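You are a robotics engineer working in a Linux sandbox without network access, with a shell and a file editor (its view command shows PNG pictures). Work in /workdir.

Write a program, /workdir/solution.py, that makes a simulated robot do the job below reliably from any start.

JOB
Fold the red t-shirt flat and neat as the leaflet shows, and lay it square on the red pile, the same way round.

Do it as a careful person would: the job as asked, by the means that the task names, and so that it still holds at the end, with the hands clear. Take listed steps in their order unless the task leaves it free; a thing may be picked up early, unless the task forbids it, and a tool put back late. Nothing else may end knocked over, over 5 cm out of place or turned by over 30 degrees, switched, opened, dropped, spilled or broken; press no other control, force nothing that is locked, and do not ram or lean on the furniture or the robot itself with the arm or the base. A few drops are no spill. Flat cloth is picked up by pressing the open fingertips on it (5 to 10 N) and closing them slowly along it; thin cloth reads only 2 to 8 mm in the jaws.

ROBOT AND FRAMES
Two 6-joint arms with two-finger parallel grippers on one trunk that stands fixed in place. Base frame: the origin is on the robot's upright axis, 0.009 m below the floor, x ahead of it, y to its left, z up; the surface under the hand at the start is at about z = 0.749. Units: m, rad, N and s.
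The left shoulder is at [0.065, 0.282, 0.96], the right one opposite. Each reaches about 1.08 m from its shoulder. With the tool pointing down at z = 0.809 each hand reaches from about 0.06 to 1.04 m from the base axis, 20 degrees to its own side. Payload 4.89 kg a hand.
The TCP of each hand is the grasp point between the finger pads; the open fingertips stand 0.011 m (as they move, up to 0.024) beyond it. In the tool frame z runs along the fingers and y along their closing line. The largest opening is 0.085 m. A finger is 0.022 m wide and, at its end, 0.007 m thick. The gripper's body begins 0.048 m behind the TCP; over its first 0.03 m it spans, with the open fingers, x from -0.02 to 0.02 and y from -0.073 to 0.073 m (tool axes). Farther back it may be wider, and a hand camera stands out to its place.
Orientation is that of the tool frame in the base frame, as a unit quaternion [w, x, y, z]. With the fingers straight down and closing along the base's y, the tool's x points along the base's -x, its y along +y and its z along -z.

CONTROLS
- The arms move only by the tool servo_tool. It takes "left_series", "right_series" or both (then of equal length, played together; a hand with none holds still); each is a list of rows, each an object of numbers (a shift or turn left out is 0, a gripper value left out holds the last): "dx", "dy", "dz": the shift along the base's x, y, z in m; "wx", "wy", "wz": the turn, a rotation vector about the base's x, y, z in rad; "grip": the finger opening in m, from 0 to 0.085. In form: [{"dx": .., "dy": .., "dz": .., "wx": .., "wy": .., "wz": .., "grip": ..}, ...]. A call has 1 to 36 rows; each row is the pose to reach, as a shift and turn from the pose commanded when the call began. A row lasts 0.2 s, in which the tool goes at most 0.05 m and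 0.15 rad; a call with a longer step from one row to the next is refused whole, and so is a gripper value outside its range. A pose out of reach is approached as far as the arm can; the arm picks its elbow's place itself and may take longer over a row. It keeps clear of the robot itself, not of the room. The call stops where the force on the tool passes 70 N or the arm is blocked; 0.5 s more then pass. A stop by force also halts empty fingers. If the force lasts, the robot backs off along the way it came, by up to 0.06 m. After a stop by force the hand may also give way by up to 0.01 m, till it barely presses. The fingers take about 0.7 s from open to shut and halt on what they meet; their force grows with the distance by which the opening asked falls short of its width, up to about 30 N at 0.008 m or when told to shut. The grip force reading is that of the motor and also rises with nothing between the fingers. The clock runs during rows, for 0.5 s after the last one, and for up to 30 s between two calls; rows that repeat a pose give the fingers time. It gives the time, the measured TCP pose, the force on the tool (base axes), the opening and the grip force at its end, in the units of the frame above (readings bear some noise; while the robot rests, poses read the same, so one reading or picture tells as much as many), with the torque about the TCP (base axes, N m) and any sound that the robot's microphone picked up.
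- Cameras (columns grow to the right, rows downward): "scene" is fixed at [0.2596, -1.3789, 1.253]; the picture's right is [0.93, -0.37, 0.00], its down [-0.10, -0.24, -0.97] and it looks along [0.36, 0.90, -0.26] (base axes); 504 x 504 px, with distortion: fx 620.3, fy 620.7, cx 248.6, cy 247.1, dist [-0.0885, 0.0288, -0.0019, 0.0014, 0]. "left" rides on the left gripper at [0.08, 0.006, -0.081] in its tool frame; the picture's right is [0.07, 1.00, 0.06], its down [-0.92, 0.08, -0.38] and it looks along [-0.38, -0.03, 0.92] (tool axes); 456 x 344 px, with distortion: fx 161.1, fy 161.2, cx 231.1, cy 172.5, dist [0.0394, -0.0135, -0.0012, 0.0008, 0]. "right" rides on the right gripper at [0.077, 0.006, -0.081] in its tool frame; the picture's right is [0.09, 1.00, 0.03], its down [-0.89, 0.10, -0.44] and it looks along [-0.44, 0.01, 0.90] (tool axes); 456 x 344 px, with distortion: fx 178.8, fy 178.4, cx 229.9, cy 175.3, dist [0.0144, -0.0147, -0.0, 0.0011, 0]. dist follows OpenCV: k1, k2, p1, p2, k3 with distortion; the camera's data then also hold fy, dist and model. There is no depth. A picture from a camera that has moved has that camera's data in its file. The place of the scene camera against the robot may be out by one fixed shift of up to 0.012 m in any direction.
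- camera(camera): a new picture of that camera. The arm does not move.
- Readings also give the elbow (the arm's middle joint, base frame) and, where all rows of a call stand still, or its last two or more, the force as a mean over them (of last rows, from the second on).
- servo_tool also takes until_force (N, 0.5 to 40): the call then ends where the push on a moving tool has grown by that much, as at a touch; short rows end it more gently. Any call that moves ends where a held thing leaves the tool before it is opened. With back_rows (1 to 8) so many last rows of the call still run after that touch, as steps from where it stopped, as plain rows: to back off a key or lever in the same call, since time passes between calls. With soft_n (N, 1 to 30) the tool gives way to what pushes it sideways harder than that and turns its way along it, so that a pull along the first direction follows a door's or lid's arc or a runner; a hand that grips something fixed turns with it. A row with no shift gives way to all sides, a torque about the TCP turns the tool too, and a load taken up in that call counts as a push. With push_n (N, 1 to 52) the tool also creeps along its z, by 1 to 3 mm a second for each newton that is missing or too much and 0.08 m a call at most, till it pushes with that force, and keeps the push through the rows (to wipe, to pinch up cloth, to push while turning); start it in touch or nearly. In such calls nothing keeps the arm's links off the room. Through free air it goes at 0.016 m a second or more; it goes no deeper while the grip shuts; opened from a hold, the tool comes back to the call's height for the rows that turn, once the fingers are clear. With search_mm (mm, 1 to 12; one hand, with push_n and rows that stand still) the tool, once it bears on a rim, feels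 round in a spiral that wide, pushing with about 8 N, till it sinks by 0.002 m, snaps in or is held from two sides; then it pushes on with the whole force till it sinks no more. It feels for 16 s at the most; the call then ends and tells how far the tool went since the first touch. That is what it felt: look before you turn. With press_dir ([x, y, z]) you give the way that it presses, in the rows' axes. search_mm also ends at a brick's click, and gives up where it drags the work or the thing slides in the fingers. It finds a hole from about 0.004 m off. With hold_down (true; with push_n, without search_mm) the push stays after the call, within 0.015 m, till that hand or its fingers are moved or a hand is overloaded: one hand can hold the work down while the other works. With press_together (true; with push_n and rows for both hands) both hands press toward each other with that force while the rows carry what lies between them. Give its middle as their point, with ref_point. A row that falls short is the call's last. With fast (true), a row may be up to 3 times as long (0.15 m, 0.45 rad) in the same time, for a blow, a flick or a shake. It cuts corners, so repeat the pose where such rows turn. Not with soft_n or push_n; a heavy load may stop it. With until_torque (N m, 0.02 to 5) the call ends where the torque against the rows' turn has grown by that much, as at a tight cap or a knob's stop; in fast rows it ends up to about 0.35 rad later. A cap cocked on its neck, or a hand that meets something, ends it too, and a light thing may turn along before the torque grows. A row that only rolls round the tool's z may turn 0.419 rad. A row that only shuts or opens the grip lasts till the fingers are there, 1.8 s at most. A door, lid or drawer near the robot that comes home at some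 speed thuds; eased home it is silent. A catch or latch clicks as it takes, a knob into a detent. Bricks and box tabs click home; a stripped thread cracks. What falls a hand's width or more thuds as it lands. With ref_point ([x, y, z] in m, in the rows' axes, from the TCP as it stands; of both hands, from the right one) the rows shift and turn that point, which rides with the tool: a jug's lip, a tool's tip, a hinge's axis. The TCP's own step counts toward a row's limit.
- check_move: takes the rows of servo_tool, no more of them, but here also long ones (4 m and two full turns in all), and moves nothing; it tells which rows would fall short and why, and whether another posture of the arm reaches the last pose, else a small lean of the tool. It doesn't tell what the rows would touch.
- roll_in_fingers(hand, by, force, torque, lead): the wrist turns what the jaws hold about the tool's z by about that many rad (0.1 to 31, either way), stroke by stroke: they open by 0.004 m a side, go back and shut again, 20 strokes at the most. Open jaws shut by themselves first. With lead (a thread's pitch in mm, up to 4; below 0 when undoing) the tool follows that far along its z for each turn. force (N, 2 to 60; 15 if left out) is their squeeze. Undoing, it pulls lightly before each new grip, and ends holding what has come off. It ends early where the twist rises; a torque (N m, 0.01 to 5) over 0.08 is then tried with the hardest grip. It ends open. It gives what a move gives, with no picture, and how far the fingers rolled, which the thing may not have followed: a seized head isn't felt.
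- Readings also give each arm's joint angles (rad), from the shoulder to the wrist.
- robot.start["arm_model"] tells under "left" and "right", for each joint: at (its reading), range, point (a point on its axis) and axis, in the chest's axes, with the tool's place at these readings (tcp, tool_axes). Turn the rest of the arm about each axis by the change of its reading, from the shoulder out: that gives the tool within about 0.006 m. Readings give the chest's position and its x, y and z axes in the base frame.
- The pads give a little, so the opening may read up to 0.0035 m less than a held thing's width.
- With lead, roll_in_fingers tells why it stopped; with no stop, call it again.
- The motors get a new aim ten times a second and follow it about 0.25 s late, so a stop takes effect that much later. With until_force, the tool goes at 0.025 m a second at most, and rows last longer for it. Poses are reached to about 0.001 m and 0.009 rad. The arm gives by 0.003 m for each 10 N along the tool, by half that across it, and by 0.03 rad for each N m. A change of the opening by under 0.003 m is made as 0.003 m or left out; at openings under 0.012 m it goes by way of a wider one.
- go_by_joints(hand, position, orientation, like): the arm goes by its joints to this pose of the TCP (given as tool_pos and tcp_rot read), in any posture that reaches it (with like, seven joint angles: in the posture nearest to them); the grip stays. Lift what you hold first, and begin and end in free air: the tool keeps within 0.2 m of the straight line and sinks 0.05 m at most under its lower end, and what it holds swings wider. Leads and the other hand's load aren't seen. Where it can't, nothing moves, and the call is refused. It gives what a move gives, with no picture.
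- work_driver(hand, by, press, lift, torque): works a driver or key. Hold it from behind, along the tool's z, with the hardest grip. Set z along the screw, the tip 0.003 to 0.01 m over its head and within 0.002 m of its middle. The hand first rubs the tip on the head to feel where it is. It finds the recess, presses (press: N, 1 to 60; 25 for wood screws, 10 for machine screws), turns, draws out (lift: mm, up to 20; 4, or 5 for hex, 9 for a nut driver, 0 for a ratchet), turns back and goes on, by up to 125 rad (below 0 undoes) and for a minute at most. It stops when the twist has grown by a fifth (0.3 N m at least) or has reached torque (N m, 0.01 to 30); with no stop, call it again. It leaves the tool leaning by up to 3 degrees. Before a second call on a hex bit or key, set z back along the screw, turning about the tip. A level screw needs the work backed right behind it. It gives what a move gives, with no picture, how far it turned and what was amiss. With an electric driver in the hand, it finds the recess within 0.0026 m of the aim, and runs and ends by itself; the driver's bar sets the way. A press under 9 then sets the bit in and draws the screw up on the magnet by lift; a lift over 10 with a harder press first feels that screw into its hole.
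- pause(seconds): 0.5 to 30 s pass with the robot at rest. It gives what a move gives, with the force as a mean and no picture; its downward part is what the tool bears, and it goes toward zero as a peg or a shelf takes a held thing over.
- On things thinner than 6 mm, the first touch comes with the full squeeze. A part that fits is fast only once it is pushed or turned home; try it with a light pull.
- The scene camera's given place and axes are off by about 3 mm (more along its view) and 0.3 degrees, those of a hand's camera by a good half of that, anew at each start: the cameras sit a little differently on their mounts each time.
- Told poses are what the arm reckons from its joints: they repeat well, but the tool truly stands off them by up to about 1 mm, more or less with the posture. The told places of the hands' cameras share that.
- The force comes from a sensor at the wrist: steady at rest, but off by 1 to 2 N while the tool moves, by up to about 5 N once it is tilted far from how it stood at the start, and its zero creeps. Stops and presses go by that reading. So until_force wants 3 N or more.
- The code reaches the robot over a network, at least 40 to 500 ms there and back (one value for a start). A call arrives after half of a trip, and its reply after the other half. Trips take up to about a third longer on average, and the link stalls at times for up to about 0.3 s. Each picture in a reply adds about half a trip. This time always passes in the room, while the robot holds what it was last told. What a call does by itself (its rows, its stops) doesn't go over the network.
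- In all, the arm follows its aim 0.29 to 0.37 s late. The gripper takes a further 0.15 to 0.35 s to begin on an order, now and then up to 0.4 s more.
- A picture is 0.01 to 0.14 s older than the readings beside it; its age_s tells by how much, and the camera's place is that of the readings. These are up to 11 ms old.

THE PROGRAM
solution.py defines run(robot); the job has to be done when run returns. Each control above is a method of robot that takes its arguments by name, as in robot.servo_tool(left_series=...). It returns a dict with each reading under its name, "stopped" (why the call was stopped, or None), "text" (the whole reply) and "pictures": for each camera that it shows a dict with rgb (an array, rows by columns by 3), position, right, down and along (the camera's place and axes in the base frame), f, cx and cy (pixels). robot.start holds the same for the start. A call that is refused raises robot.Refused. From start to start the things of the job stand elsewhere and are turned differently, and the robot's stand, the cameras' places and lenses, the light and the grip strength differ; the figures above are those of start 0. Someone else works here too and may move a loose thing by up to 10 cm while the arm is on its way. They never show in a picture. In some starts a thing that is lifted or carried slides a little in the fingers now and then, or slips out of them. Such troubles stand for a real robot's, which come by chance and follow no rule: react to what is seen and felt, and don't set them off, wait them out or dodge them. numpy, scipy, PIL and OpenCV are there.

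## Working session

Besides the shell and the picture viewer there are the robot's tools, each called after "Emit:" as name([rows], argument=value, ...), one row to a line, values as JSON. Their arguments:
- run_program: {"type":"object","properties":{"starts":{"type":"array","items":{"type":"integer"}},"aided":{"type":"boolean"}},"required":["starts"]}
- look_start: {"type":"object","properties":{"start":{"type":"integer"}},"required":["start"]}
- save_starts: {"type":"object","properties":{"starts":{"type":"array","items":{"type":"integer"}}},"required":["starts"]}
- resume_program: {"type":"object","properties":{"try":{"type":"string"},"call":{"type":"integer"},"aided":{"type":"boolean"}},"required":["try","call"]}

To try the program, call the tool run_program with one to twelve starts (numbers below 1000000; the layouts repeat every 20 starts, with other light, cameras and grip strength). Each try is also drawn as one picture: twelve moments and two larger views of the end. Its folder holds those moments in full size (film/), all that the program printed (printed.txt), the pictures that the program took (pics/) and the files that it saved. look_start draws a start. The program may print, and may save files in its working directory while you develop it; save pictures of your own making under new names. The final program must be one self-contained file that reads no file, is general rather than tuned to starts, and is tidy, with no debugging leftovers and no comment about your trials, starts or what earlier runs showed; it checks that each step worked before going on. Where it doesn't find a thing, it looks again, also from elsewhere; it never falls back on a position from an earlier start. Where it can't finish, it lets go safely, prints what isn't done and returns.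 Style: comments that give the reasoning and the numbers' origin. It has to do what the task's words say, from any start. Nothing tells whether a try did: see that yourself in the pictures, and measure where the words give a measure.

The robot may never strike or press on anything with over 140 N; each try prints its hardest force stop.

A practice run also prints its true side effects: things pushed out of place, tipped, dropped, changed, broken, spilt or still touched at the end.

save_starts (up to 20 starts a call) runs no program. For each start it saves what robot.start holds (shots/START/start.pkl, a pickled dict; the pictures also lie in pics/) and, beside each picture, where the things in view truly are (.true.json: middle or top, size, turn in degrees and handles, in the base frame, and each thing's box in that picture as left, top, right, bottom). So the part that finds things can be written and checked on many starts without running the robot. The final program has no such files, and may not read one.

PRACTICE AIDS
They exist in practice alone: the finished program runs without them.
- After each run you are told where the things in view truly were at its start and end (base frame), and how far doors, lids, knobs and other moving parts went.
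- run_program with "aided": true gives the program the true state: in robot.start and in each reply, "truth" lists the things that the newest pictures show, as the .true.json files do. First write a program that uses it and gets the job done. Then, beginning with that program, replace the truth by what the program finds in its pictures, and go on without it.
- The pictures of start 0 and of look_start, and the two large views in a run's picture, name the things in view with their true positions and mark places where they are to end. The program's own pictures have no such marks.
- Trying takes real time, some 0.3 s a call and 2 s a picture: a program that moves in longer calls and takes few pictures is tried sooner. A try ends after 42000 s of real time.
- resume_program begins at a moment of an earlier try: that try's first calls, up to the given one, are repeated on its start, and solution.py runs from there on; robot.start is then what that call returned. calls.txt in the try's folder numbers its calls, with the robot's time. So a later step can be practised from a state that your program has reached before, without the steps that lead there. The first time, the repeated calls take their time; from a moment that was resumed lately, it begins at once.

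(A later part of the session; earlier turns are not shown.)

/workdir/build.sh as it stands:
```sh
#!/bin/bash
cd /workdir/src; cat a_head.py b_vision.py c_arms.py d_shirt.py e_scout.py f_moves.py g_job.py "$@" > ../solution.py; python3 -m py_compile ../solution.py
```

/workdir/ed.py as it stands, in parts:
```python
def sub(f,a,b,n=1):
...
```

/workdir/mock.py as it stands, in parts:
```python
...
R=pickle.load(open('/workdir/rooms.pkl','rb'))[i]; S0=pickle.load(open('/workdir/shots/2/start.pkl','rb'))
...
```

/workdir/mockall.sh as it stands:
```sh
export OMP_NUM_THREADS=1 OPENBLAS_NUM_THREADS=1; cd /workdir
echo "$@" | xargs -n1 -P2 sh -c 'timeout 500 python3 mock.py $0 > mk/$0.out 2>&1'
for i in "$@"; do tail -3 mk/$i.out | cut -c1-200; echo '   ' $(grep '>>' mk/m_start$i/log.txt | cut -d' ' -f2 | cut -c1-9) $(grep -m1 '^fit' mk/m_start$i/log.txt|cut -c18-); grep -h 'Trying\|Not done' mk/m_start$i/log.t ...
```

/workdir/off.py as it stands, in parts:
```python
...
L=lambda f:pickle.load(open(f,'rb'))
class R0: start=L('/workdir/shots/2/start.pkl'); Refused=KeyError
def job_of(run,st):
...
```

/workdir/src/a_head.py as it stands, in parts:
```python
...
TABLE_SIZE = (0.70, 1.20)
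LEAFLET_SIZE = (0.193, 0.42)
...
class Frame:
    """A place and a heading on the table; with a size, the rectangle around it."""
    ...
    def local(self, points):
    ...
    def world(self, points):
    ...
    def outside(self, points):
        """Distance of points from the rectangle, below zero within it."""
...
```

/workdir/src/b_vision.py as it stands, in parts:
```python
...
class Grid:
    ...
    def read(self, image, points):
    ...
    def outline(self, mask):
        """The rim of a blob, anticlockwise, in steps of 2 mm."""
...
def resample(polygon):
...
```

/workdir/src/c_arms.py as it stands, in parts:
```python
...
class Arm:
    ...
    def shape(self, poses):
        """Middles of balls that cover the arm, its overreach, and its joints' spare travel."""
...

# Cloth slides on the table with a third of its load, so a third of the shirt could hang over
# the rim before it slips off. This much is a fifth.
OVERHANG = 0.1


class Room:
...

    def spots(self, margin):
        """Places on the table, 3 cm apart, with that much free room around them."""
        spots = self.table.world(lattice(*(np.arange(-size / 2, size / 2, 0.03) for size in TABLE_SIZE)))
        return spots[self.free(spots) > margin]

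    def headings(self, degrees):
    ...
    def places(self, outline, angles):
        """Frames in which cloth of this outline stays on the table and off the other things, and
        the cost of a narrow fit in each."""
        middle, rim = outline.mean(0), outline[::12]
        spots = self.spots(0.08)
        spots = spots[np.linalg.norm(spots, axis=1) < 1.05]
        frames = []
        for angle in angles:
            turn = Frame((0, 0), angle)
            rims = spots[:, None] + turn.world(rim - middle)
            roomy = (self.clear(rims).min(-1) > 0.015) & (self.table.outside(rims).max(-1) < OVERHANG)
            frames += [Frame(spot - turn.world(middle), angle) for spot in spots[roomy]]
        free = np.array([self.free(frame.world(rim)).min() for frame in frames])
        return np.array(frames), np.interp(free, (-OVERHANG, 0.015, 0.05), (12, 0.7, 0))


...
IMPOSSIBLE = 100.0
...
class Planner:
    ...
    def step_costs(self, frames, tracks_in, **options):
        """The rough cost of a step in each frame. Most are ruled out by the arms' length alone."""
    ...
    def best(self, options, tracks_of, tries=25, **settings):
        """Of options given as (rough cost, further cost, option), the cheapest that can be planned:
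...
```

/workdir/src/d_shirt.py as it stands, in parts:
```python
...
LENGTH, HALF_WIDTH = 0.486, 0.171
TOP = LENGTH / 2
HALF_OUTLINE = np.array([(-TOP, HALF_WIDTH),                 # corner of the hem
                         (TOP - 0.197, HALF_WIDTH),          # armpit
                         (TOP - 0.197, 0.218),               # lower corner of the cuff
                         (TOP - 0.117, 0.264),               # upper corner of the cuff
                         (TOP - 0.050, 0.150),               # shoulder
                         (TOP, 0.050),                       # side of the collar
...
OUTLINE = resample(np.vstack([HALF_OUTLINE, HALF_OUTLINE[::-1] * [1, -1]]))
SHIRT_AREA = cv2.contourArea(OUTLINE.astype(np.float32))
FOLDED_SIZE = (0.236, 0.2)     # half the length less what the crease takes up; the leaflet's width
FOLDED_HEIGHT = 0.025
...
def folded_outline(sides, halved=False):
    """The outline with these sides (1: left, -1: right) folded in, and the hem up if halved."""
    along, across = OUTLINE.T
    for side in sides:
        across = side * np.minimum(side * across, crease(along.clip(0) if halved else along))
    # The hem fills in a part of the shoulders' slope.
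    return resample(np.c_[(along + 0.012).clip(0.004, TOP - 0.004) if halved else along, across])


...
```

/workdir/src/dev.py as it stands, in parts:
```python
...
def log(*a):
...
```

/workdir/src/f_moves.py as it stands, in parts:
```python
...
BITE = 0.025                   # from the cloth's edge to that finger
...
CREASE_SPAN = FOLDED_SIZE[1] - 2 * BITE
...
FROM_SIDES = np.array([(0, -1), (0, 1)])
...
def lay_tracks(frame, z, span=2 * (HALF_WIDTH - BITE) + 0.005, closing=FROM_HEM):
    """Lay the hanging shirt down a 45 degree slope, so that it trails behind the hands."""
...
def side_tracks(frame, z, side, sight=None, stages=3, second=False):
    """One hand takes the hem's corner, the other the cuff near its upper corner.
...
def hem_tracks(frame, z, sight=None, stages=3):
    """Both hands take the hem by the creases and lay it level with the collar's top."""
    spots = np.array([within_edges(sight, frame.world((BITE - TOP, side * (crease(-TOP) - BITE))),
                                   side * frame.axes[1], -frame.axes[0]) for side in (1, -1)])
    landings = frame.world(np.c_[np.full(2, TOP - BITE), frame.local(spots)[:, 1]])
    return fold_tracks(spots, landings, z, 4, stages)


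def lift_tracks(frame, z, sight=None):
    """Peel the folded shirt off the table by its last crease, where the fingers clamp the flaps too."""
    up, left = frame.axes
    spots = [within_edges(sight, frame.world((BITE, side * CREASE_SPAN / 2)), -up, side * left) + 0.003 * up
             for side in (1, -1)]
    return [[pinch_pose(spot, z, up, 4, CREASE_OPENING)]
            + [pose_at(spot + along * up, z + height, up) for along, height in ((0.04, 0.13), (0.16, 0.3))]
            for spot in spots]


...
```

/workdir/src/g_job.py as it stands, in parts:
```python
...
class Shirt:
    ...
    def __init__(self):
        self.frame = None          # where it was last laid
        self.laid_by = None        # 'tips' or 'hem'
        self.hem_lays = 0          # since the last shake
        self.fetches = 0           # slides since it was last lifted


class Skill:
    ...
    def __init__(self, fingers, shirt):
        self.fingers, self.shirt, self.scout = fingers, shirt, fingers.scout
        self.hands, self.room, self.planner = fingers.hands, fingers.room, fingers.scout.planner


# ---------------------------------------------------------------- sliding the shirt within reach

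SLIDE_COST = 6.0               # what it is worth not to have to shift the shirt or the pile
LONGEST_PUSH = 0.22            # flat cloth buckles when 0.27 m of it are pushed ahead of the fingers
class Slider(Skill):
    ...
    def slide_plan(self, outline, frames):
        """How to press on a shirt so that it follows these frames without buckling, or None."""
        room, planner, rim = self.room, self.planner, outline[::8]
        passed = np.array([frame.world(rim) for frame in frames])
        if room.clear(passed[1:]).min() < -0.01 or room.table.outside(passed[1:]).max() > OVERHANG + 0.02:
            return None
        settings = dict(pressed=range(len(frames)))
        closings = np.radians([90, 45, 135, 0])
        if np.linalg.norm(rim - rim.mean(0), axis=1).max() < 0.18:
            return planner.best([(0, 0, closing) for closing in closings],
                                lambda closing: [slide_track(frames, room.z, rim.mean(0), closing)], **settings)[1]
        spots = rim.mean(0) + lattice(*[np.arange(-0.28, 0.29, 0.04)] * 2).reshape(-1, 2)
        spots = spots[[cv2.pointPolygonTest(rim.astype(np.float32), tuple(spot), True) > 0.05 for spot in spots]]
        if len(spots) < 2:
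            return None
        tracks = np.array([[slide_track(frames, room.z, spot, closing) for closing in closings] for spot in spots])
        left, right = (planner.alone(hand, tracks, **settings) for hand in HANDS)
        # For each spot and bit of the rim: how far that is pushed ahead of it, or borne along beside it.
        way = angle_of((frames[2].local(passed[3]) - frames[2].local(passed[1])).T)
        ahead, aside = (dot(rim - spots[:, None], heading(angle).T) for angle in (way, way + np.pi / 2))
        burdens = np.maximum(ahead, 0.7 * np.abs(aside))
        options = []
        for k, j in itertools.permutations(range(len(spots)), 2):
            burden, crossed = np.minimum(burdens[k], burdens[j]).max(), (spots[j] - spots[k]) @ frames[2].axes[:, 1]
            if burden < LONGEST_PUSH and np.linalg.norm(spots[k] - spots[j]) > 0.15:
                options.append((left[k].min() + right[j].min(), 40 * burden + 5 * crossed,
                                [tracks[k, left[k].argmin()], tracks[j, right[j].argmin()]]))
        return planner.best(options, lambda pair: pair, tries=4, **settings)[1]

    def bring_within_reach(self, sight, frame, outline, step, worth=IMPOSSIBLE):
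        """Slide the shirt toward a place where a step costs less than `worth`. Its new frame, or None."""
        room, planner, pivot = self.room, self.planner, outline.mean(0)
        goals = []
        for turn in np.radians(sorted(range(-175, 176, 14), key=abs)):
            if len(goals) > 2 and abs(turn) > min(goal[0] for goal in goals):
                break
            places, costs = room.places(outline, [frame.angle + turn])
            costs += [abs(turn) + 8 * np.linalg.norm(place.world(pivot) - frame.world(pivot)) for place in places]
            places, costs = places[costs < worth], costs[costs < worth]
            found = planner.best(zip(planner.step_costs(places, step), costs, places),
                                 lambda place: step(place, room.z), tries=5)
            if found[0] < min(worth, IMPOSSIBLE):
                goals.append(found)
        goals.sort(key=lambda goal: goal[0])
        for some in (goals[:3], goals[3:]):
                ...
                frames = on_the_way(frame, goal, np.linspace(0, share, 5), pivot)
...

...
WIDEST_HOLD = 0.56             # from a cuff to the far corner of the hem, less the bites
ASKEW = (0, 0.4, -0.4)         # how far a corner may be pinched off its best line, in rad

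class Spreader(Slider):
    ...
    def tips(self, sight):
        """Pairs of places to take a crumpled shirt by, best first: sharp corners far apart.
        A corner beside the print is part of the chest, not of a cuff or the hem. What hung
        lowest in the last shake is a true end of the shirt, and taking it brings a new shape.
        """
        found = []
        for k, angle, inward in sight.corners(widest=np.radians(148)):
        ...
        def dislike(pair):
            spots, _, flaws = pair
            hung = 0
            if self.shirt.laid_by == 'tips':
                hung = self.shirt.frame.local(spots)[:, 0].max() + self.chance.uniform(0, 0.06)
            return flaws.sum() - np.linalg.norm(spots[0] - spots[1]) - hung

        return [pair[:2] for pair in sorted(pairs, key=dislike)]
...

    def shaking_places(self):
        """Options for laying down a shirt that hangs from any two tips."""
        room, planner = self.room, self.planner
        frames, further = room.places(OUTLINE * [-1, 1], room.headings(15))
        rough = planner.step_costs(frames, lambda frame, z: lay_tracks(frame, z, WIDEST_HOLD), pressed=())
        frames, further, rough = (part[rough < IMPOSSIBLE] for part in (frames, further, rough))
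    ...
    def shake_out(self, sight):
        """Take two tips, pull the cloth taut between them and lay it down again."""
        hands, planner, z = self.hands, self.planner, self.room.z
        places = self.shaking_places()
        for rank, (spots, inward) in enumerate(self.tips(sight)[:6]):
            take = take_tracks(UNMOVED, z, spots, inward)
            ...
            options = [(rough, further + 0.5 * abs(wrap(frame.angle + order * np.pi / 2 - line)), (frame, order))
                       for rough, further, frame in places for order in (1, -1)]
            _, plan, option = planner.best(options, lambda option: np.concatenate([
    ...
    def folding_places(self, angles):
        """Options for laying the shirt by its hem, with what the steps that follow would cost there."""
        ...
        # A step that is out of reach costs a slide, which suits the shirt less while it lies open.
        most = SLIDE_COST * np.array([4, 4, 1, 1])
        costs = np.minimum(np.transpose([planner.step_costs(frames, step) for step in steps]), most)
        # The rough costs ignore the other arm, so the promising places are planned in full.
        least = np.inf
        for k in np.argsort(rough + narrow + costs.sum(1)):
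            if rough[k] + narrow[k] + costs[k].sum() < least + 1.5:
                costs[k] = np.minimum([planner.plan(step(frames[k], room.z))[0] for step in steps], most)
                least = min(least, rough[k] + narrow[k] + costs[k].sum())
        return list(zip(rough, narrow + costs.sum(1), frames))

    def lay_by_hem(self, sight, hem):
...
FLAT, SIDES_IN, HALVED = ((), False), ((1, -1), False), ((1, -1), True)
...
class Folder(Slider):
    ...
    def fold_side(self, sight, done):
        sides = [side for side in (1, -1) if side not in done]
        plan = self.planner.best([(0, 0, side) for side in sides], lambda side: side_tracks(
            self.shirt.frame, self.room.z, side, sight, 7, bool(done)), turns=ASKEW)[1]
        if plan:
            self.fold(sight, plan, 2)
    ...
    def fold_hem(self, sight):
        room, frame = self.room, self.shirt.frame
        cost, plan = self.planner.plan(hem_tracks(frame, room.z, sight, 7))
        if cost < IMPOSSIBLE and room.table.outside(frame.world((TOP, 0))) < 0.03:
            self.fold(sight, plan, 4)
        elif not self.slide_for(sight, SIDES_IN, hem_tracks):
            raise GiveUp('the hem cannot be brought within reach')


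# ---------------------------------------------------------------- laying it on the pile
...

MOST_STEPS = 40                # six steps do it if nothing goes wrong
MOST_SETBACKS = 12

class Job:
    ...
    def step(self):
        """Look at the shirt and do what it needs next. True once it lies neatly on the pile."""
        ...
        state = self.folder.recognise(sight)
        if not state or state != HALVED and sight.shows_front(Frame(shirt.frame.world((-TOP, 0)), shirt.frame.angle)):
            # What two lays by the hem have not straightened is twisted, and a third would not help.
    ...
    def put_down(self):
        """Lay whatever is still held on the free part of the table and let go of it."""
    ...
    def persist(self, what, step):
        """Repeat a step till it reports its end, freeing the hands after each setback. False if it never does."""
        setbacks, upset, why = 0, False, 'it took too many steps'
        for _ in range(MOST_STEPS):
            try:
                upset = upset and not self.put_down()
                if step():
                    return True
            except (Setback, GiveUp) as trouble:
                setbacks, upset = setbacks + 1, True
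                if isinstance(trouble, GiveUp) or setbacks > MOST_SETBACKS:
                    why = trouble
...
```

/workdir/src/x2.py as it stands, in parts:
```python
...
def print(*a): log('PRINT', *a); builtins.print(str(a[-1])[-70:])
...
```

View /workdir/v/a.png

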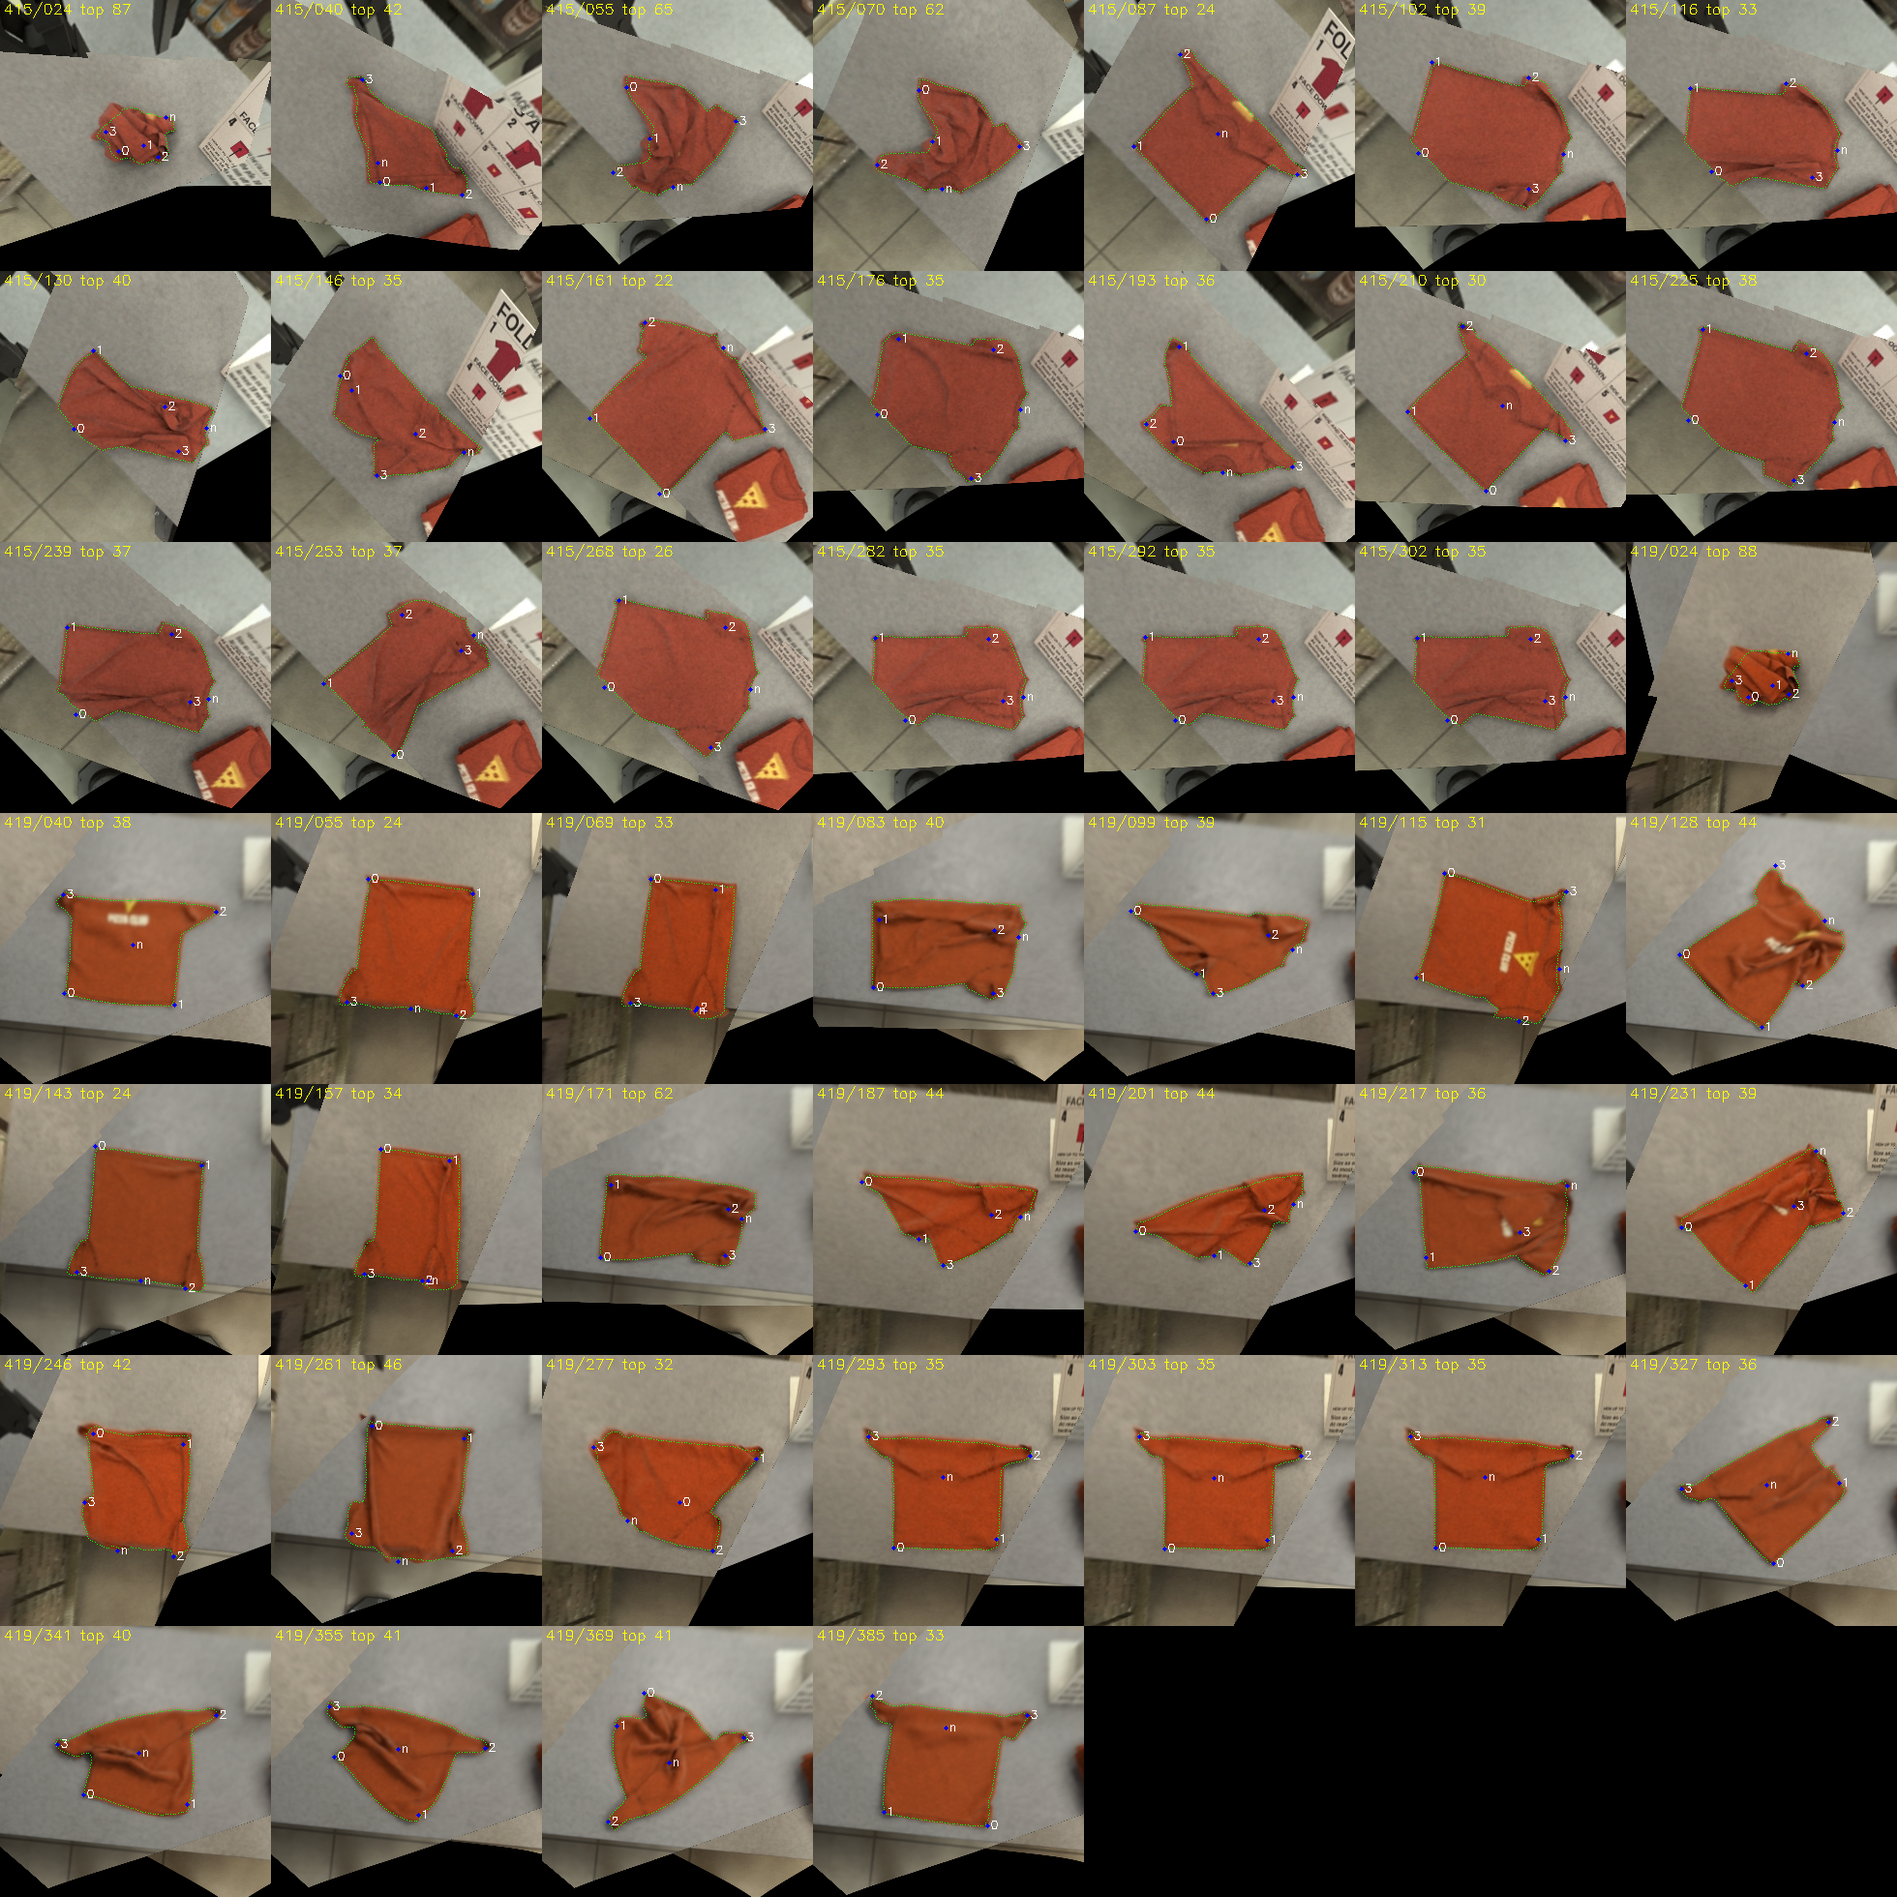

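```bash
cd /workdir && cp -r src src_bak5 && cat ed.py && python3 - <<'E'
from ed import *
sub('c_arms','''# Cloth slides on the table with a third of its load, so a third of the shirt could hang over
# the rim before it slips off. This much is a fifth.
OVERHANG = 0.1
''','''# The share of the shirt that may hang over the table's rim. Cloth slides on the table with a
# third of its load, and the rim adds to that, so it would slip off with a share of 0.36.
OVERHANG = 0.27
''')
sub('c_arms','''    def spots(self, margin):''','''    def hanging(self, rims):
        """The share of an outline's depth that lies beyond the table's rim."""
        beyond = self.table.outside(rims)
        return beyond.max(-1) / np.ptp(beyond, axis=-1)

    def spots(self, margin):''')
sub('c_arms','(self.table.outside(rims).max(-1) < OVERHANG)','(self.hanging(rims) < OVERHANG)')
sub('c_arms','(-OVERHANG, 0.015, 0.05), (12, 0.7, 0)','(-0.13, 0.015, 0.05), (15, 0.7, 0)')
sub('g_job','room.table.outside(passed[1:]).max() > OVERHANG + 0.02','room.hanging(passed[1:]).max() > OVERHANG + 0.02')
sub('g_job','''        goals = []
        for turn in np.radians(sorted(range(-175, 176, 14), key=abs)):
            if len(goals) > 2 and abs(turn) > min(goal[0] for goal in goals):
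                break
            places, costs = room.places(outline, [frame.angle + turn])
            costs += [abs(turn) + 8 *''','''        # An open shirt wrinkles when it is turned; creases stiffen a folded one.
        limpness = 15 if cv2.contourArea(outline.astype(np.float32)) > 0.62 * SHIRT_AREA else 1
        goals = []
        for turn in np.radians(sorted(range(-168, 181, 12), key=abs)):
            if len(goals) > 2 and limpness * abs(turn) > min(goal[0] for goal in goals):
                break
            places, costs = room.places(outline, [frame.angle + turn])
            costs += [limpness * abs(turn) + 8 *''')
sub('g_job','''        sides = [side for side in (1, -1) if side not in done]
        plan = self.planner.best([(0, 0, side) for side in sides], lambda side: side_tracks(
            self.shirt.frame, self.room.z, side, sight, 7, bool(done)), turns=ASKEW)[1]
''','''        room, frame = self.room, self.shirt.frame
        sides = [side for side in (1, -1) if side not in done]
        # A corner that hangs over the table's rim cannot be pinched.
        options = [(0, 0, side) for side in sides
                   if room.table.outside(frame.world(HALF_OUTLINE[:3] * [1, side])).max() < 0]
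        plan = self.planner.best(options, lambda side: side_tracks(frame, room.z, side, sight, 7, bool(done)),
                                 turns=ASKEW)[1]
''')
sub('g_job','''        self.fetches = 0           # slides since it was last lifted
''','''        self.fetches = 0           # slides since it was last lifted
        self.setbacks = 0          # in a row
''')
sub('g_job','''        lowest in the last shake is a true end of the shirt, and taking it brings a new shape.
''','''        lowest in the last shake is a true end of the shirt, and taking it brings a new shape.
        Chance has a say, so that a choice that has failed is not made for ever.
''')
sub('g_job','''            hung = 0
            if self.shirt.laid_by == 'tips':
                hung = self.shirt.frame.local(spots)[:, 0].max() + self.chance.uniform(0, 0.06)
            return flaws.sum() - np.linalg.norm(spots[0] - spots[1]) - hung
''','''            novelty = self.chance.uniform(0, 0.1 * self.shirt.setbacks)
            if self.shirt.laid_by == 'tips':
                novelty += self.shirt.frame.local(spots)[:, 0].max() + self.chance.uniform(0, 0.06)
            return flaws.sum() - np.linalg.norm(spots[0] - spots[1]) - novelty
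''')
sub('g_job','''        if not state or state != HALVED and''','''        if shirt.setbacks > 4:
            self.spreader.shake_out(sight)
        elif not state or state != HALVED and''')
sub('g_job','''        setbacks, upset, why = 0, False, 'it took too many steps'
        for _ in range(MOST_STEPS):
            try:
                upset = upset and not self.put_down()
                if step():
                    return True
            except (Setback, GiveUp) as trouble:
                setbacks, upset = setbacks + 1, True
                if isinstance(trouble, GiveUp) or setbacks > MOST_SETBACKS:''','''        shirt, why = self.shirt, 'it took too many steps'
        shirt.setbacks = 0
        for _ in range(MOST_STEPS):
            try:
                if shirt.setbacks:
                    self.put_down()
                if step():
                    return True
                shirt.setbacks = 0
            except (Setback, GiveUp) as trouble:
                shirt.setbacks += 1
                if isinstance(trouble, GiveUp) or shirt.setbacks > MOST_SETBACKS:''')
sub('g_job','MOST_STEPS = 40 ','MOST_STEPS = 60 ')
sub('g_job','MOST_SETBACKS = 12','MOST_SETBACKS = 10             # in a row')
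sub('f_moves','''    """Both hands take the hem by the creases and lay it level with the collar's top."""''','''    """Both hands take the hem by the creases and lay it just beyond the collar's top. It draws
    level when the shirt is turned over, because it then goes round the outside of the bend."""''')
sub('f_moves','np.full(2, TOP - BITE)','np.full(2, TOP + 0.007 - BITE)')
sub('d_shirt','FOLDED_SIZE = (0.236, 0.2) ','FOLDED_SIZE = (0.228, 0.2) ')
sub('d_shirt','(along + 0.012).clip(0.004, TOP - 0.004)','(along + 0.018).clip(0.007, TOP)')
sub('f_moves','frame.world((BITE, side * CREASE_SPAN / 2))','frame.world((BITE + 0.007, side * CREASE_SPAN / 2))')
E
./build.sh dev.py x2.py; nproc; time ./mockall.sh 419 415 18 247
```

```text
def sub(f,a,b,n=1):
    f='/workdir/src/'+f+'.py'; s=open(f).read(); assert a in s,(f,a); assert n==0 or s.count(a)==n,(f,a,s.count(a)); open(f,'w').write(s.replace(a,b))
def between(f,a,b,new):
    f='/workdir/src/'+f+'.py'; s=open(f).read(); i=s.index(a); j=s.index(b,i+1) if b else len(s); open(f,'w').write(s[:i]+new+s[j:])
2
room 419 sim 341 awake 114 cpu 80 on pile [-0.122 -0.106] [0.125 0.105]
    shake_out fetch bring_wit shake_out lay_by_he fold_side fold_side fold_hem bring_wit fold_hem put_on_pi bring_wit put_on_pi push_home push_home push_home 0.006 [0.814 0.051] 174.5
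room 415 sim 308 awake 102 cpu 42 on pile [-0.12  -0.103] [0.126 0.102]
    shake_out fetch bring_wit shake_out lay_by_he fold_side fold_side bring_wit fold_side fold_hem bring_wit fold_hem bring_wit fold_hem put_on_pi 0.006 [0.771 0.066] 119.2
  !! pressed right 0.046 shake_out step persist
room 18 sim 82 awake 28 cpu 6 on pile [-0.044 -0.187] [0.076 0.508]
    shake_out put_down trail put_down
      1 Not done: folding the shirt and laying it on the pile (the shirt is neither on the table nor on the pile).
      1 Trying again: a hand fell short by 0.046 m
room 247 sim 93 awake 23 cpu 11 on pile [-0.078  0.208] [0.094 0.893]
    shake_out fetch bring_wit shake_out hang_from trail put_down
      1 Not done: folding the shirt and laying it on the pile (the shirt is neither on the table nor on the pile).
real	1m20.437s
user	2m14.741s
sys	0m2.905s
```

```bash
cd /workdir && python3 - <<'E'
from ed import *
sub('g_job','''ASKEW = (0, 0.4''','''SHAKEN_OUTLINE = resample(np.array([(-TOP, 0.29), (TOP - 0.05, HALF_WIDTH), (TOP - 0.05, -HALF_WIDTH), (-TOP, -0.29)]))
ASKEW = (0, 0.4''')
sub('g_job','OUTLINE * [-1, 1]','SHAKEN_OUTLINE')
E
cat >> off.py <<'E'
def job_room(i):
    job=Job(R0); R=L('/workdir/rooms.pkl')[i]; r=job.room; r.z=R['z']; r.table=Frame(*R['table'],TABLE_SIZE); r.leaflet=Frame(*R['leaflet'],LEAFLET_SIZE); r.pile=Frame(*R['pile'],(.226,.206)); r.pile_height=.06; job.heap=R['heap']; return job
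E
cat > t5.py <<'E'
exec(open('/workdir/off.py').read())
for i in (247,18,415,419,7,28,38,207,223,227,0):
    job=job_room(i); r=job.room; P=job.scout.planner
    pl=job.spreader.shaking_places(); c,plan,f=P.best(pl,lambda f:lay_tracks(f,r.z,WIDEST_HOLD,FROM_SIDES),pressed=())
    print(i,len(pl),round(c,1),f and (f.centre,np.degrees(f.angle-r.table.angle).round(),r.hanging(f.world(SHAKEN_OUTLINE)).round(2)),end=' | ')
    pl=job.spreader.folding_places(r.headings(15)); c,plan,f=P.best(pl,lambda f:lay_tracks(f,r.z),pressed=())
    print(len(pl),round(c,1),f and (f.centre,np.degrees(f.angle-r.table.angle).round(),r.hanging(f.world(OUTLINE)).round(2)))
E
python3 t5.py | sed 's/np.float64//g; s/array//g'; ./build.sh dev.py x2.py;  ./mockall.sh 18 247
```

```text
247 5 44.0 (([0.858, 0.091]), (225.0), (0.25)) | 8 50.0 (([0.805, 0.066]), (195.0), (0.27))
18 22 38.1 (([ 0.739, -0.047]), (255.0), (0.13)) | 94 46.1 (([ 0.804, -0.043]), (210.0), (0.09))
415 9 20.2 (([0.735, 0.101]), (180.0), (0.17)) | 101 44.3 (([0.771, 0.065]), (165.0), (0.17))
419 50 13.3 (([0.885, 0.044]), (180.0), (0.02)) | 79 53.3 (([0.816, 0.051]), (180.0), (0.26))
7 174 6.6 (([ 0.802, -0.239]), (225.0), (-0.01)) | 308 25.5 (([ 0.676, -0.164]), (180.0), (0.26))
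28 426 5.3 (([0.746, 0.068]), (180.0), (-0.07)) | 956 19.6 (([0.648, 0.007]), (180.0), (0.26))
38 182 8.2 (([0.832, 0.072]), (180.0), (-0.07)) | 433 29.5 (([0.733, 0.076]), (180.0), (0.26))
207 82 10.7 (([ 0.786, -0.178]), (240.0), (0.08)) | 140 28.1 (([ 0.684, -0.15 ]), (180.0), (0.26))
223 554 5.3 (([0.766, 0.119]), (180.0), (-0.18)) | 1170 18.3 (([ 0.639, -0.003]), (180.0), (0.26))
227 79 11.0 (([ 0.818, -0.096]), (225.0), (0.07)) | 164 27.5 (([ 0.7  , -0.106]), (180.0), (0.21))
0 767 3.9 (([0.742, 0.06 ]), (0.0), (-0.17)) | 1539 10.4 (([0.623, 0.006]), (180.0), (0.16))
room 18 sim 280 awake 94 cpu 31 on pile [-0.121 -0.103] [0.126 0.104]
    shake_out lay_by_he fold_side fold_side bring_wit fold_side fold_hem bring_wit fold_hem put_on_pi 0.006 [ 0.803 -0.043] 163.0
    tex=np.zeros((600,600),'u1'); o=np.argsort(s.lay,kind='stable'); c=np.rint((s.X[o]+[0,1.2])/.004).astype(int); tex[c[:,1],c[:,0]]=1+((s.pr&s.up)*(1+(TOP-s.M[:,0]>.21)))[o]
                                                                                                                   ~~~^^^^^^^^^^^^^^^
IndexError: index -9223372036854775808 is out of bounds for axis 0 with size 600
    shake_out fetch bring_wit shake_out put_down trail
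      1 Trying again: the arms cannot reach for the next step
```

```bash
cd /workdir && cat > t6.py <<'E'
exec(open('/workdir/off.py').read())
import re
for d in sorted(glob.glob('runs/0[23]*_start*/room.pkl')):
    run,st=d.split('/')[1].split('_start'); job=job_of(run,st); r=job.room; lines=open(job.dir+'/log.txt').read().split('\n'); last=None; out=[]
    for l in lines:
        m=re.match(r'fit \[0.486 0.527\] (\S+) \[\s*(\S+)\s+(\S+)\s*\] (\S+)',l)
        if m: last=Frame((float(m[2]),float(m[3])),np.radians(float(m[4])))
        if l.startswith('>> fold_side') and last: out.append((int(np.degrees(last.angle-r.table.angle)%360),int(1000*r.table.outside(last.world(OUTLINE)).max()))); last=None
    if out: print(run,st,out[:2],''.join({'shak':'S','lay_':'L','brin':'>','put_':'P','fold':'f','push':'u'}.get(l[3:7],'') for l in lines if l.startswith('>>')),any('lies folded' in l for l in lines))
E
python3 t6.py
```

```text
034 400 [(164, -11)] SLLfffPuuuu True
034 401 [(180, 75)] SLfff>fP True
034 402 [(210, -13)] SLfffPPPPP True
034 406 [(212, 3)] SLS>SLfff>fP>P True
034 410 [(209, -77)] SLfff>fP True
034 411 [(179, 18), (177, 19)] SLfffP True
034 412 [(195, -23)] SLfffP True
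034 413 [(196, -14)] SLfffP True
034 415 [(298, 83), (298, 79)] SLS>SLffSLLSSLff>LffPfPP False
034 416 [(180, 11)] SLfffP True
034 417 [(195, -18)] SLfffP True
034 419 [(178, 100), (178, 96)] SLff>SSL>Lff>SS>SL>LLSSLPLPS>S>S>S>SP False
```

```bash
cd /workdir && python3 - <<'E'
from ed import *
sub('c_arms','(-0.13, 0.015, 0.05), (15, 0.7, 0)','(-0.13, -0.08, 0.015, 0.05), (25, 10, 0.7, 0)')
E
cat > t5.py <<'E'
exec(open('/workdir/off.py').read())
for i in map(int,sys.argv[1:]):
    job=job_room(i); r=job.room; P=job.scout.planner
    pl=job.spreader.folding_places(r.headings(15)); c,plan,f=P.best(pl,lambda f:lay_tracks(f,r.z),pressed=())
    print(i,len(pl),round(c,1),f and (f.centre,np.degrees(f.angle-r.table.angle).round(),r.table.outside(f.world(OUTLINE)).max().round(3)),f and [round(min(99,P.plan(t,**k)[0])) for t,k in ((lay_tracks(f,r.z),dict(pressed=())),(side_tracks(f,r.z,1),{}),(side_tracks(f,r.z,-1),{}),(side_tracks(f,r.z,1),dict(turns=ASKEW)),(side_tracks(f,r.z,-1),dict(turns=ASKEW)),(hem_tracks(f,r.z),{}),(lift_tracks(f,r.z),{}))])
E
python3 t5.py 247 18 415 419 7 28 38 207 223 227 0 401| sed 's/np.float64//g; s/array//g'
```

```text
247 8 59.4 (([0.805, 0.066]), (195.0), (0.13)) [4, 2, 99, 2, 99, 99, 0]
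18 94 46.1 (([ 0.804, -0.043]), (210.0), (0.035)) [4, 6, 99, 5, 99, 99, 0]
415 101 44.2 (([0.771, 0.065]), (165.0), (0.07)) [3, 1, 99, 1, 99, 99, 1]
419 79 57.9 (([0.846, 0.048]), (180.0), (0.096)) [5, 8, 99, 8, 99, 99, 0]
7 308 34.6 (([ 0.676, -0.164]), (180.0), (0.126)) [3, 0, 1, 0, 1, 99, 0]
28 956 20.9 (([0.706, 0.157]), (195.0), (0.07)) [2, 2, 2, 2, 2, 99, 0]
38 433 36.6 (([ 0.758, -0.075]), (180.0), (0.096)) [2, 5, 9, 4, 4, 99, 0]
207 140 36.6 (([ 0.815, -0.185]), (285.0), (-0.013)) [4, 99, 1, 99, 1, 99, 1]
223 1170 19.4 (([0.727, 0.147]), (195.0), (0.04)) [2, 3, 2, 2, 2, 99, 0]
227 164 30.6 (([ 0.7  , -0.106]), (180.0), (0.096)) [3, 2, 5, 2, 2, 99, 0]
0 1539 10.3 (([0.623, 0.006]), (180.0), (0.066)) [0, 0, 1, 0, 1, 0, 0]
401 1311 11.1 (([0.619, 0.057]), (180.0), (0.066)) [0, 1, 1, 1, 1, 1, 0]
```

```bash
cd /workdir && python3 - <<'E'
from ed import *
sub('g_job','''    def shaking_places(self):
        """Options for laying down a shirt that hangs from any two tips."""''','''    def shaking_places(self, span):
        """Options for laying down a shirt that hangs from two tips this far apart."""''')
sub('g_job','lambda frame, z: lay_tracks(frame, z, WIDEST_HOLD), pressed=())','lambda frame, z: lay_tracks(frame, z, span), pressed=())')
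sub('g_job','''        places = self.shaking_places()
''','')
sub('g_job','for rough, further, frame in places for order in (1, -1)]','for rough, further, frame in self.shaking_places(span) for order in (1, -1)]')
sub('g_job','''        most = SLIDE_COST * np.array([4, 4, 1, 1])
        costs = np.minimum(np.transpose([planner.step_costs(frames, step) for step in steps]), most)
        # The rough costs ignore the other arm, so the promising places are planned in full.
        least = np.inf
        for k in np.argsort(rough + narrow + costs.sum(1)):
            if rough[k] + narrow[k] + costs[k].sum() < least + 1.5:
                costs[k] = np.minimum([planner.plan(step(frames[k], room.z))[0] for step in steps], most)
                least = min(least, rough[k] + narrow[k] + costs[k].sum())
''','''        most = SLIDE_COST * np.array([4, 4, 1, 1])
        least = np.outer([self.collar_hangs(frame) for frame in frames], most * [0, 0, 1, 0])
        costs = np.clip(np.transpose([planner.step_costs(frames, step) for step in steps]), least, most)
        # The rough costs ignore the other arm, so the promising places are planned in full.
        best = np.inf
        for k in np.argsort(rough + narrow + costs.sum(1)):
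            if rough[k] + narrow[k] + costs[k].sum() < best + 1.5:
                costs[k] = np.clip([planner.plan(step(frames[k], room.z))[0] for step in steps], least[k], most)
                best = min(best, rough[k] + narrow[k] + costs[k].sum())
''')
sub('g_job','''fingers.room, fingers.scout.planner
''','''fingers.room, fingers.scout.planner

    def collar_hangs(self, frame):
        """Whether the collar is too far over the table's rim for the hem to be laid on it."""
        return self.room.table.outside(frame.world((TOP, 0))) > 0.03
''')
sub('g_job','''        room, frame = self.room, self.shirt.frame
        cost, plan = self.planner.plan(hem_tracks(frame, room.z, sight, 7))
        if cost < IMPOSSIBLE and room.table.outside(frame.world((TOP, 0))) < 0.03:''','''        cost, plan = self.planner.plan(hem_tracks(self.shirt.frame, self.room.z, sight, 7))
        if cost < IMPOSSIBLE and not self.collar_hangs(self.shirt.frame):''')
E
python3 t5.py 7 28 38 207 223 227 0 401| sed 's/np.float64//g; s/array//g';  ./build.sh dev.py x2.py;  ./mockall.sh 419 247 207 7; grep slide mk/m_start{419,247,207,7,415,18}/log.txt | grep -v '#'
```

```text
7 308 34.6 (([ 0.676, -0.164]), (180.0), (0.126)) [3, 0, 1, 0, 1, 99, 0]
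28 956 20.9 (([0.706, 0.157]), (195.0), (0.07)) [2, 2, 2, 2, 2, 99, 0]
38 433 36.6 (([ 0.758, -0.075]), (180.0), (0.096)) [2, 5, 9, 4, 4, 99, 0]
207 140 36.6 (([ 0.815, -0.185]), (285.0), (-0.013)) [4, 99, 1, 99, 1, 99, 1]
223 1170 19.4 (([0.727, 0.147]), (195.0), (0.04)) [2, 3, 2, 2, 2, 99, 0]
227 164 30.6 (([ 0.7  , -0.106]), (180.0), (0.096)) [3, 2, 5, 2, 2, 99, 0]
0 1539 13.4 (([0.686, 0.063]), (180.0), (0.006)) [1, 2, 2, 2, 2, 99, 0]
401 1311 12.8 (([0.681, 0.114]), (210.0), (0.005)) [2, 2, 0, 1, 0, 99, 0]
    tex=np.zeros((600,600),'u1'); o=np.argsort(s.lay,kind='stable'); c=np.rint((s.X[o]+[0,1.2])/.004).astype(int); tex[c[:,1],c[:,0]]=1+((s.pr&s.up)*(1+(TOP-s.M[:,0]>.21)))[o]
                                                                                                                   ~~~^^^^^^^^^^^^^^^
IndexError: index -9223372036854775808 is out of bounds for axis 0 with size 600
    shake_out fetch bring_wit shake_out put_down trail
      1 Trying again: the arms cannot reach for the next step
room 247 sim 328 awake 108 cpu 34 on pile [-0.119 -0.104] [0.128 0.101]
    shake_out fetch bring_wit shake_out lay_by_he fetch bring_wit lay_by_he fold_side fold_side bring_wit fold_side fold_hem bring_wit fold_hem put_on_pi 0.007 [0.804 0.067] 155.4
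room 207 sim 421 awake 115 cpu 88 on pile [-0.12  -0.104] [0.125 0.103]
    shake_out lay_by_he fold_side fold_side bring_wit fold_side put_down fold_side put_down fold_side put_down fold_side put_down fold_side put_down shake_out fetch bring_wit fold_side fold_hem bring_wit fold_hem put_on_pi bring_wit push_home push_home push_home 0.007 [ 0.815 -0.186] 245.2
      5 Trying again: an edge of the shirt is not where it should be
room 7 sim 643 awake 178 cpu 151 on pile [-0.12  -0.102] [0.126 0.101]
    shake_out lay_by_he fold_side fold_side fold_hem bring_wit fold_hem put_on_pi put_down put_on_pi put_down put_on_pi put_down put_on_pi put_down put_on_pi put_down shake_out lay_by_he fold_side fold_side bring_wit fold_side fold_hem bring_wit fold_hem put_on_pi bring_wit put_on_pi push_home push_home 0.006 [ 0.674 -0.163] 140.5
      5 Trying again: the pile was not recognised
mk/m_start419/log.txt:slide [0. 0.] 0.0 [0.223 0.686] -48.0
mk/m_start247/log.txt:slide [0. 0.] 0.0 [-0.19  -0.017] 0.0
mk/m_start247/log.txt:slide [0. 0.] 0.0 [ 0.082 -0.012] 0.0
mk/m_start247/log.txt:slide [0.803 0.066] 155.0 [0.958 0.025] 239.0
mk/m_start247/log.txt:slide [0.958 0.026] 239.0 [0.805 0.111] 71.0
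mk/m_start207/log.txt:slide [ 0.814 -0.186] 245.0 [ 0.654 -0.12 ] 257.0
mk/m_start207/log.txt:slide [0. 0.] 0.0 [0.1   0.004] 0.0
mk/m_start207/log.txt:slide [ 0.756 -0.117] 257.0 [ 0.769 -0.098] 413.0
mk/m_start7/log.txt:slide [ 0.674 -0.163] 140.0 [ 0.66  -0.234] 224.0
mk/m_start7/log.txt:slide [ 0.831 -0.212] 95.0 [ 0.705 -0.288] 119.0
mk/m_start7/log.txt:slide [ 0.705 -0.287] 120.0 [ 0.723 -0.159] 48.0
mk/m_start7/log.txt:slide [ 0.727 -0.154] 48.0 [ 0.876 -0.108] 204.0
mk/m_start415/log.txt:slide [0. 0.] 0.0 [0.254 0.717] -48.0
mk/m_start415/log.txt:slide [0.77  0.066] 119.0 [ 0.641 -0.001] 119.0
mk/m_start415/log.txt:slide [ 0.642 -0.001] 119.0 [0.681 0.031] 94.0
mk/m_start415/log.txt:slide [0.682 0.03 ] 94.0 [0.773 0.024] 70.0
mk/m_start18/log.txt:slide [ 0.803 -0.045] 164.0 [ 0.84  -0.158] 200.0
mk/m_start18/log.txt:slide [ 0.84  -0.157] 200.0 [ 0.789 -0.019] 56.0
```

```bash
cd /workdir && sed -n 1,125p src/b_vision.py
```

```text
# ---------------------------------------------------------------- pictures

def project(picture, points):
    """Pixel column and row of base-frame points, and whether the picture holds them."""
    axes = np.array([picture['right'], picture['down'], picture['along']], float)
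    seen = (points - np.asarray(picture['position'])) @ axes.T
    depth = np.maximum(seen[..., 2], 1e-3)
    x, y = seen[..., 0] / depth, seen[..., 1] / depth
    k1, k2, p1, p2, k3 = picture.get('dist', (0,) * 5)
    r2 = x * x + y * y
    gain = 1 + r2 * (k1 + r2 * (k2 + r2 * k3))
    col = picture['cx'] + picture['f'] * (x * gain + 2 * p1 * x * y + p2 * (r2 + 2 * x * x))
    row = picture['cy'] + picture.get('fy', picture['f']) * (
        y * gain + p1 * (r2 + 2 * y * y) + 2 * p2 * x * y)
    rows, cols = picture['rgb'].shape[:2]
    # Far off the axis the lens polynomial turns back into the picture.
    steady = 1 + r2 * (3 * k1 + 5 * k2 * r2) > 0.3
    return col, row, steady & (r2 < 5) & (col > 1) & (col < cols - 2) & (row > 1) & (row < rows - 2)


class Grid:
    """A square of cells on the table, on which pictures are redrawn as seen from above."""

    def __init__(self, centre, half, cell):
        self.origin = np.asarray(centre, float) - half
        self.cell = cell
        steps = np.arange(int(2 * half / cell))
        self.xy = self.place(np.stack(np.meshgrid(steps, steps), -1))

    def place(self, pixels):
        return self.origin + np.asarray(pixels) * self.cell

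    def read(self, image, points):
        pixels = np.rint((points - self.origin) / self.cell).astype(int).clip(0, len(image) - 1)
        return image[pixels[..., 1], pixels[..., 0]]

    def draw(self, picture, z):
        """The picture's colours on the plane at height z, and which cells it truly shows."""
        points = np.dstack([self.xy, np.full(self.xy.shape[:2], z)])
        col, row, shown = project(picture, points)
        col, row = (np.where(shown, m, 0).astype(np.float32) for m in (col, row))
        if 'hidden' in picture:
            shown &= cv2.remap(picture['hidden'], col, row, cv2.INTER_NEAREST) == 0
        return cv2.remap(picture['rgb'].astype(np.float32), col, row, cv2.INTER_LINEAR), shown

    def outline(self, mask):
        """The rim of a blob, anticlockwise, in steps of 2 mm."""
        rims, _ = cv2.findContours(mask.astype(np.uint8), cv2.RETR_EXTERNAL, cv2.CHAIN_APPROX_NONE)
        rim = max(rims, key=cv2.contourArea)
        if cv2.contourArea(rim, oriented=True) < 0:
            rim = rim[::-1]
        return resample(ndimage.gaussian_filter1d(self.place(rim[:, 0]), 1.2, axis=0, mode='wrap'))


RIM_STEP = 0.002


def resample(polygon):
    closed = np.vstack([polygon, polygon[:1]])
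    run = np.r_[0, np.cumsum(np.linalg.norm(np.diff(closed, axis=0), axis=1))]
    at = np.arange(0, run[-1] - RIM_STEP / 2, RIM_STEP)
    return np.stack([np.interp(at, run, closed[:, k]) for k in (0, 1)], 1)


def balanced(colours, where):
    """Colours divided by the table's own grey, which takes out each camera's cast."""
    sample = colours[where] + 1
    ratio = sample[:, 0] / sample[:, 1]
    return (colours + 1) / np.median(sample[ratio <= 1.15 * np.percentile(ratio, 15)], axis=0)


def cloth(colours):
    """Where a shirt is. Its excess of red is 0.35 to 0.6 and that of grey things about 0, in
    light or shade; a pixel that is half shirt and half table has 0.2."""
    red, weakest = colours[..., 0], colours[..., 1:].min(-1)
    return (red - weakest) / (red + weakest) > 0.21


def yellow(colours, on_cloth):
    """Where the pizza print is: its hue lies 15 to 35 degrees from the cloth's toward yellow."""
    red, green, blue = np.moveaxis(colours, -1, 0)
    hue = np.degrees(np.arctan2(np.sqrt(3) * (green - blue), 2 * red - green - blue))
    return ndimage.binary_opening(on_cloth & (hue > np.median(hue[on_cloth]) + 11))


def lettering(colours, on_cloth):
    """Where the white lettering is: nearly as bright as the table, and far brighter than the cloth."""
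    green = colours[..., 1]
    inside = ndimage.binary_erosion(ndimage.binary_fill_holes(on_cloth), iterations=3)
    return ndimage.binary_opening(inside & (green > max(0.8, 1.7 * np.median(green[on_cloth]))))


def cloth_from_above(grid, pictures, z, within):
    """Cells that are cloth in every picture that shows them, how many do, and where any shows print.

    What stands above the plane is drawn in a different place by each picture, so the
    common part is the footprint.
    """
    common = within.copy()
    count = np.zeros(within.shape, int)
    printed = np.zeros((2, *within.shape), bool)
    for picture in pictures:
        colours, shown = grid.draw(picture, z)
        if (shown & within).sum() > 500:
            colours = balanced(colours, shown & within)
            on_cloth = cloth(colours) & shown & within
            common &= ndimage.binary_fill_holes(on_cloth) | ~shown
            count += shown
            if on_cloth.any():
                printed |= [yellow(colours, on_cloth), lettering(colours, on_cloth)]
    return common & (count > 0), count, printed


def blobs(mask, least):
    labels, n = ndimage.label(mask)
    sizes = np.bincount(labels.ravel())
    return [labels == k for k in range(1, n + 1) if sizes[k] >= least]


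def edge_tensor(grid, pictures, z):
    """Strength and direction of edges on the plane z, as a mean over the pictures.

    Edges that truly lie at this height coincide and add up. Each counts as 1 at most, so
    that a faint rim weighs as much as black print.
```

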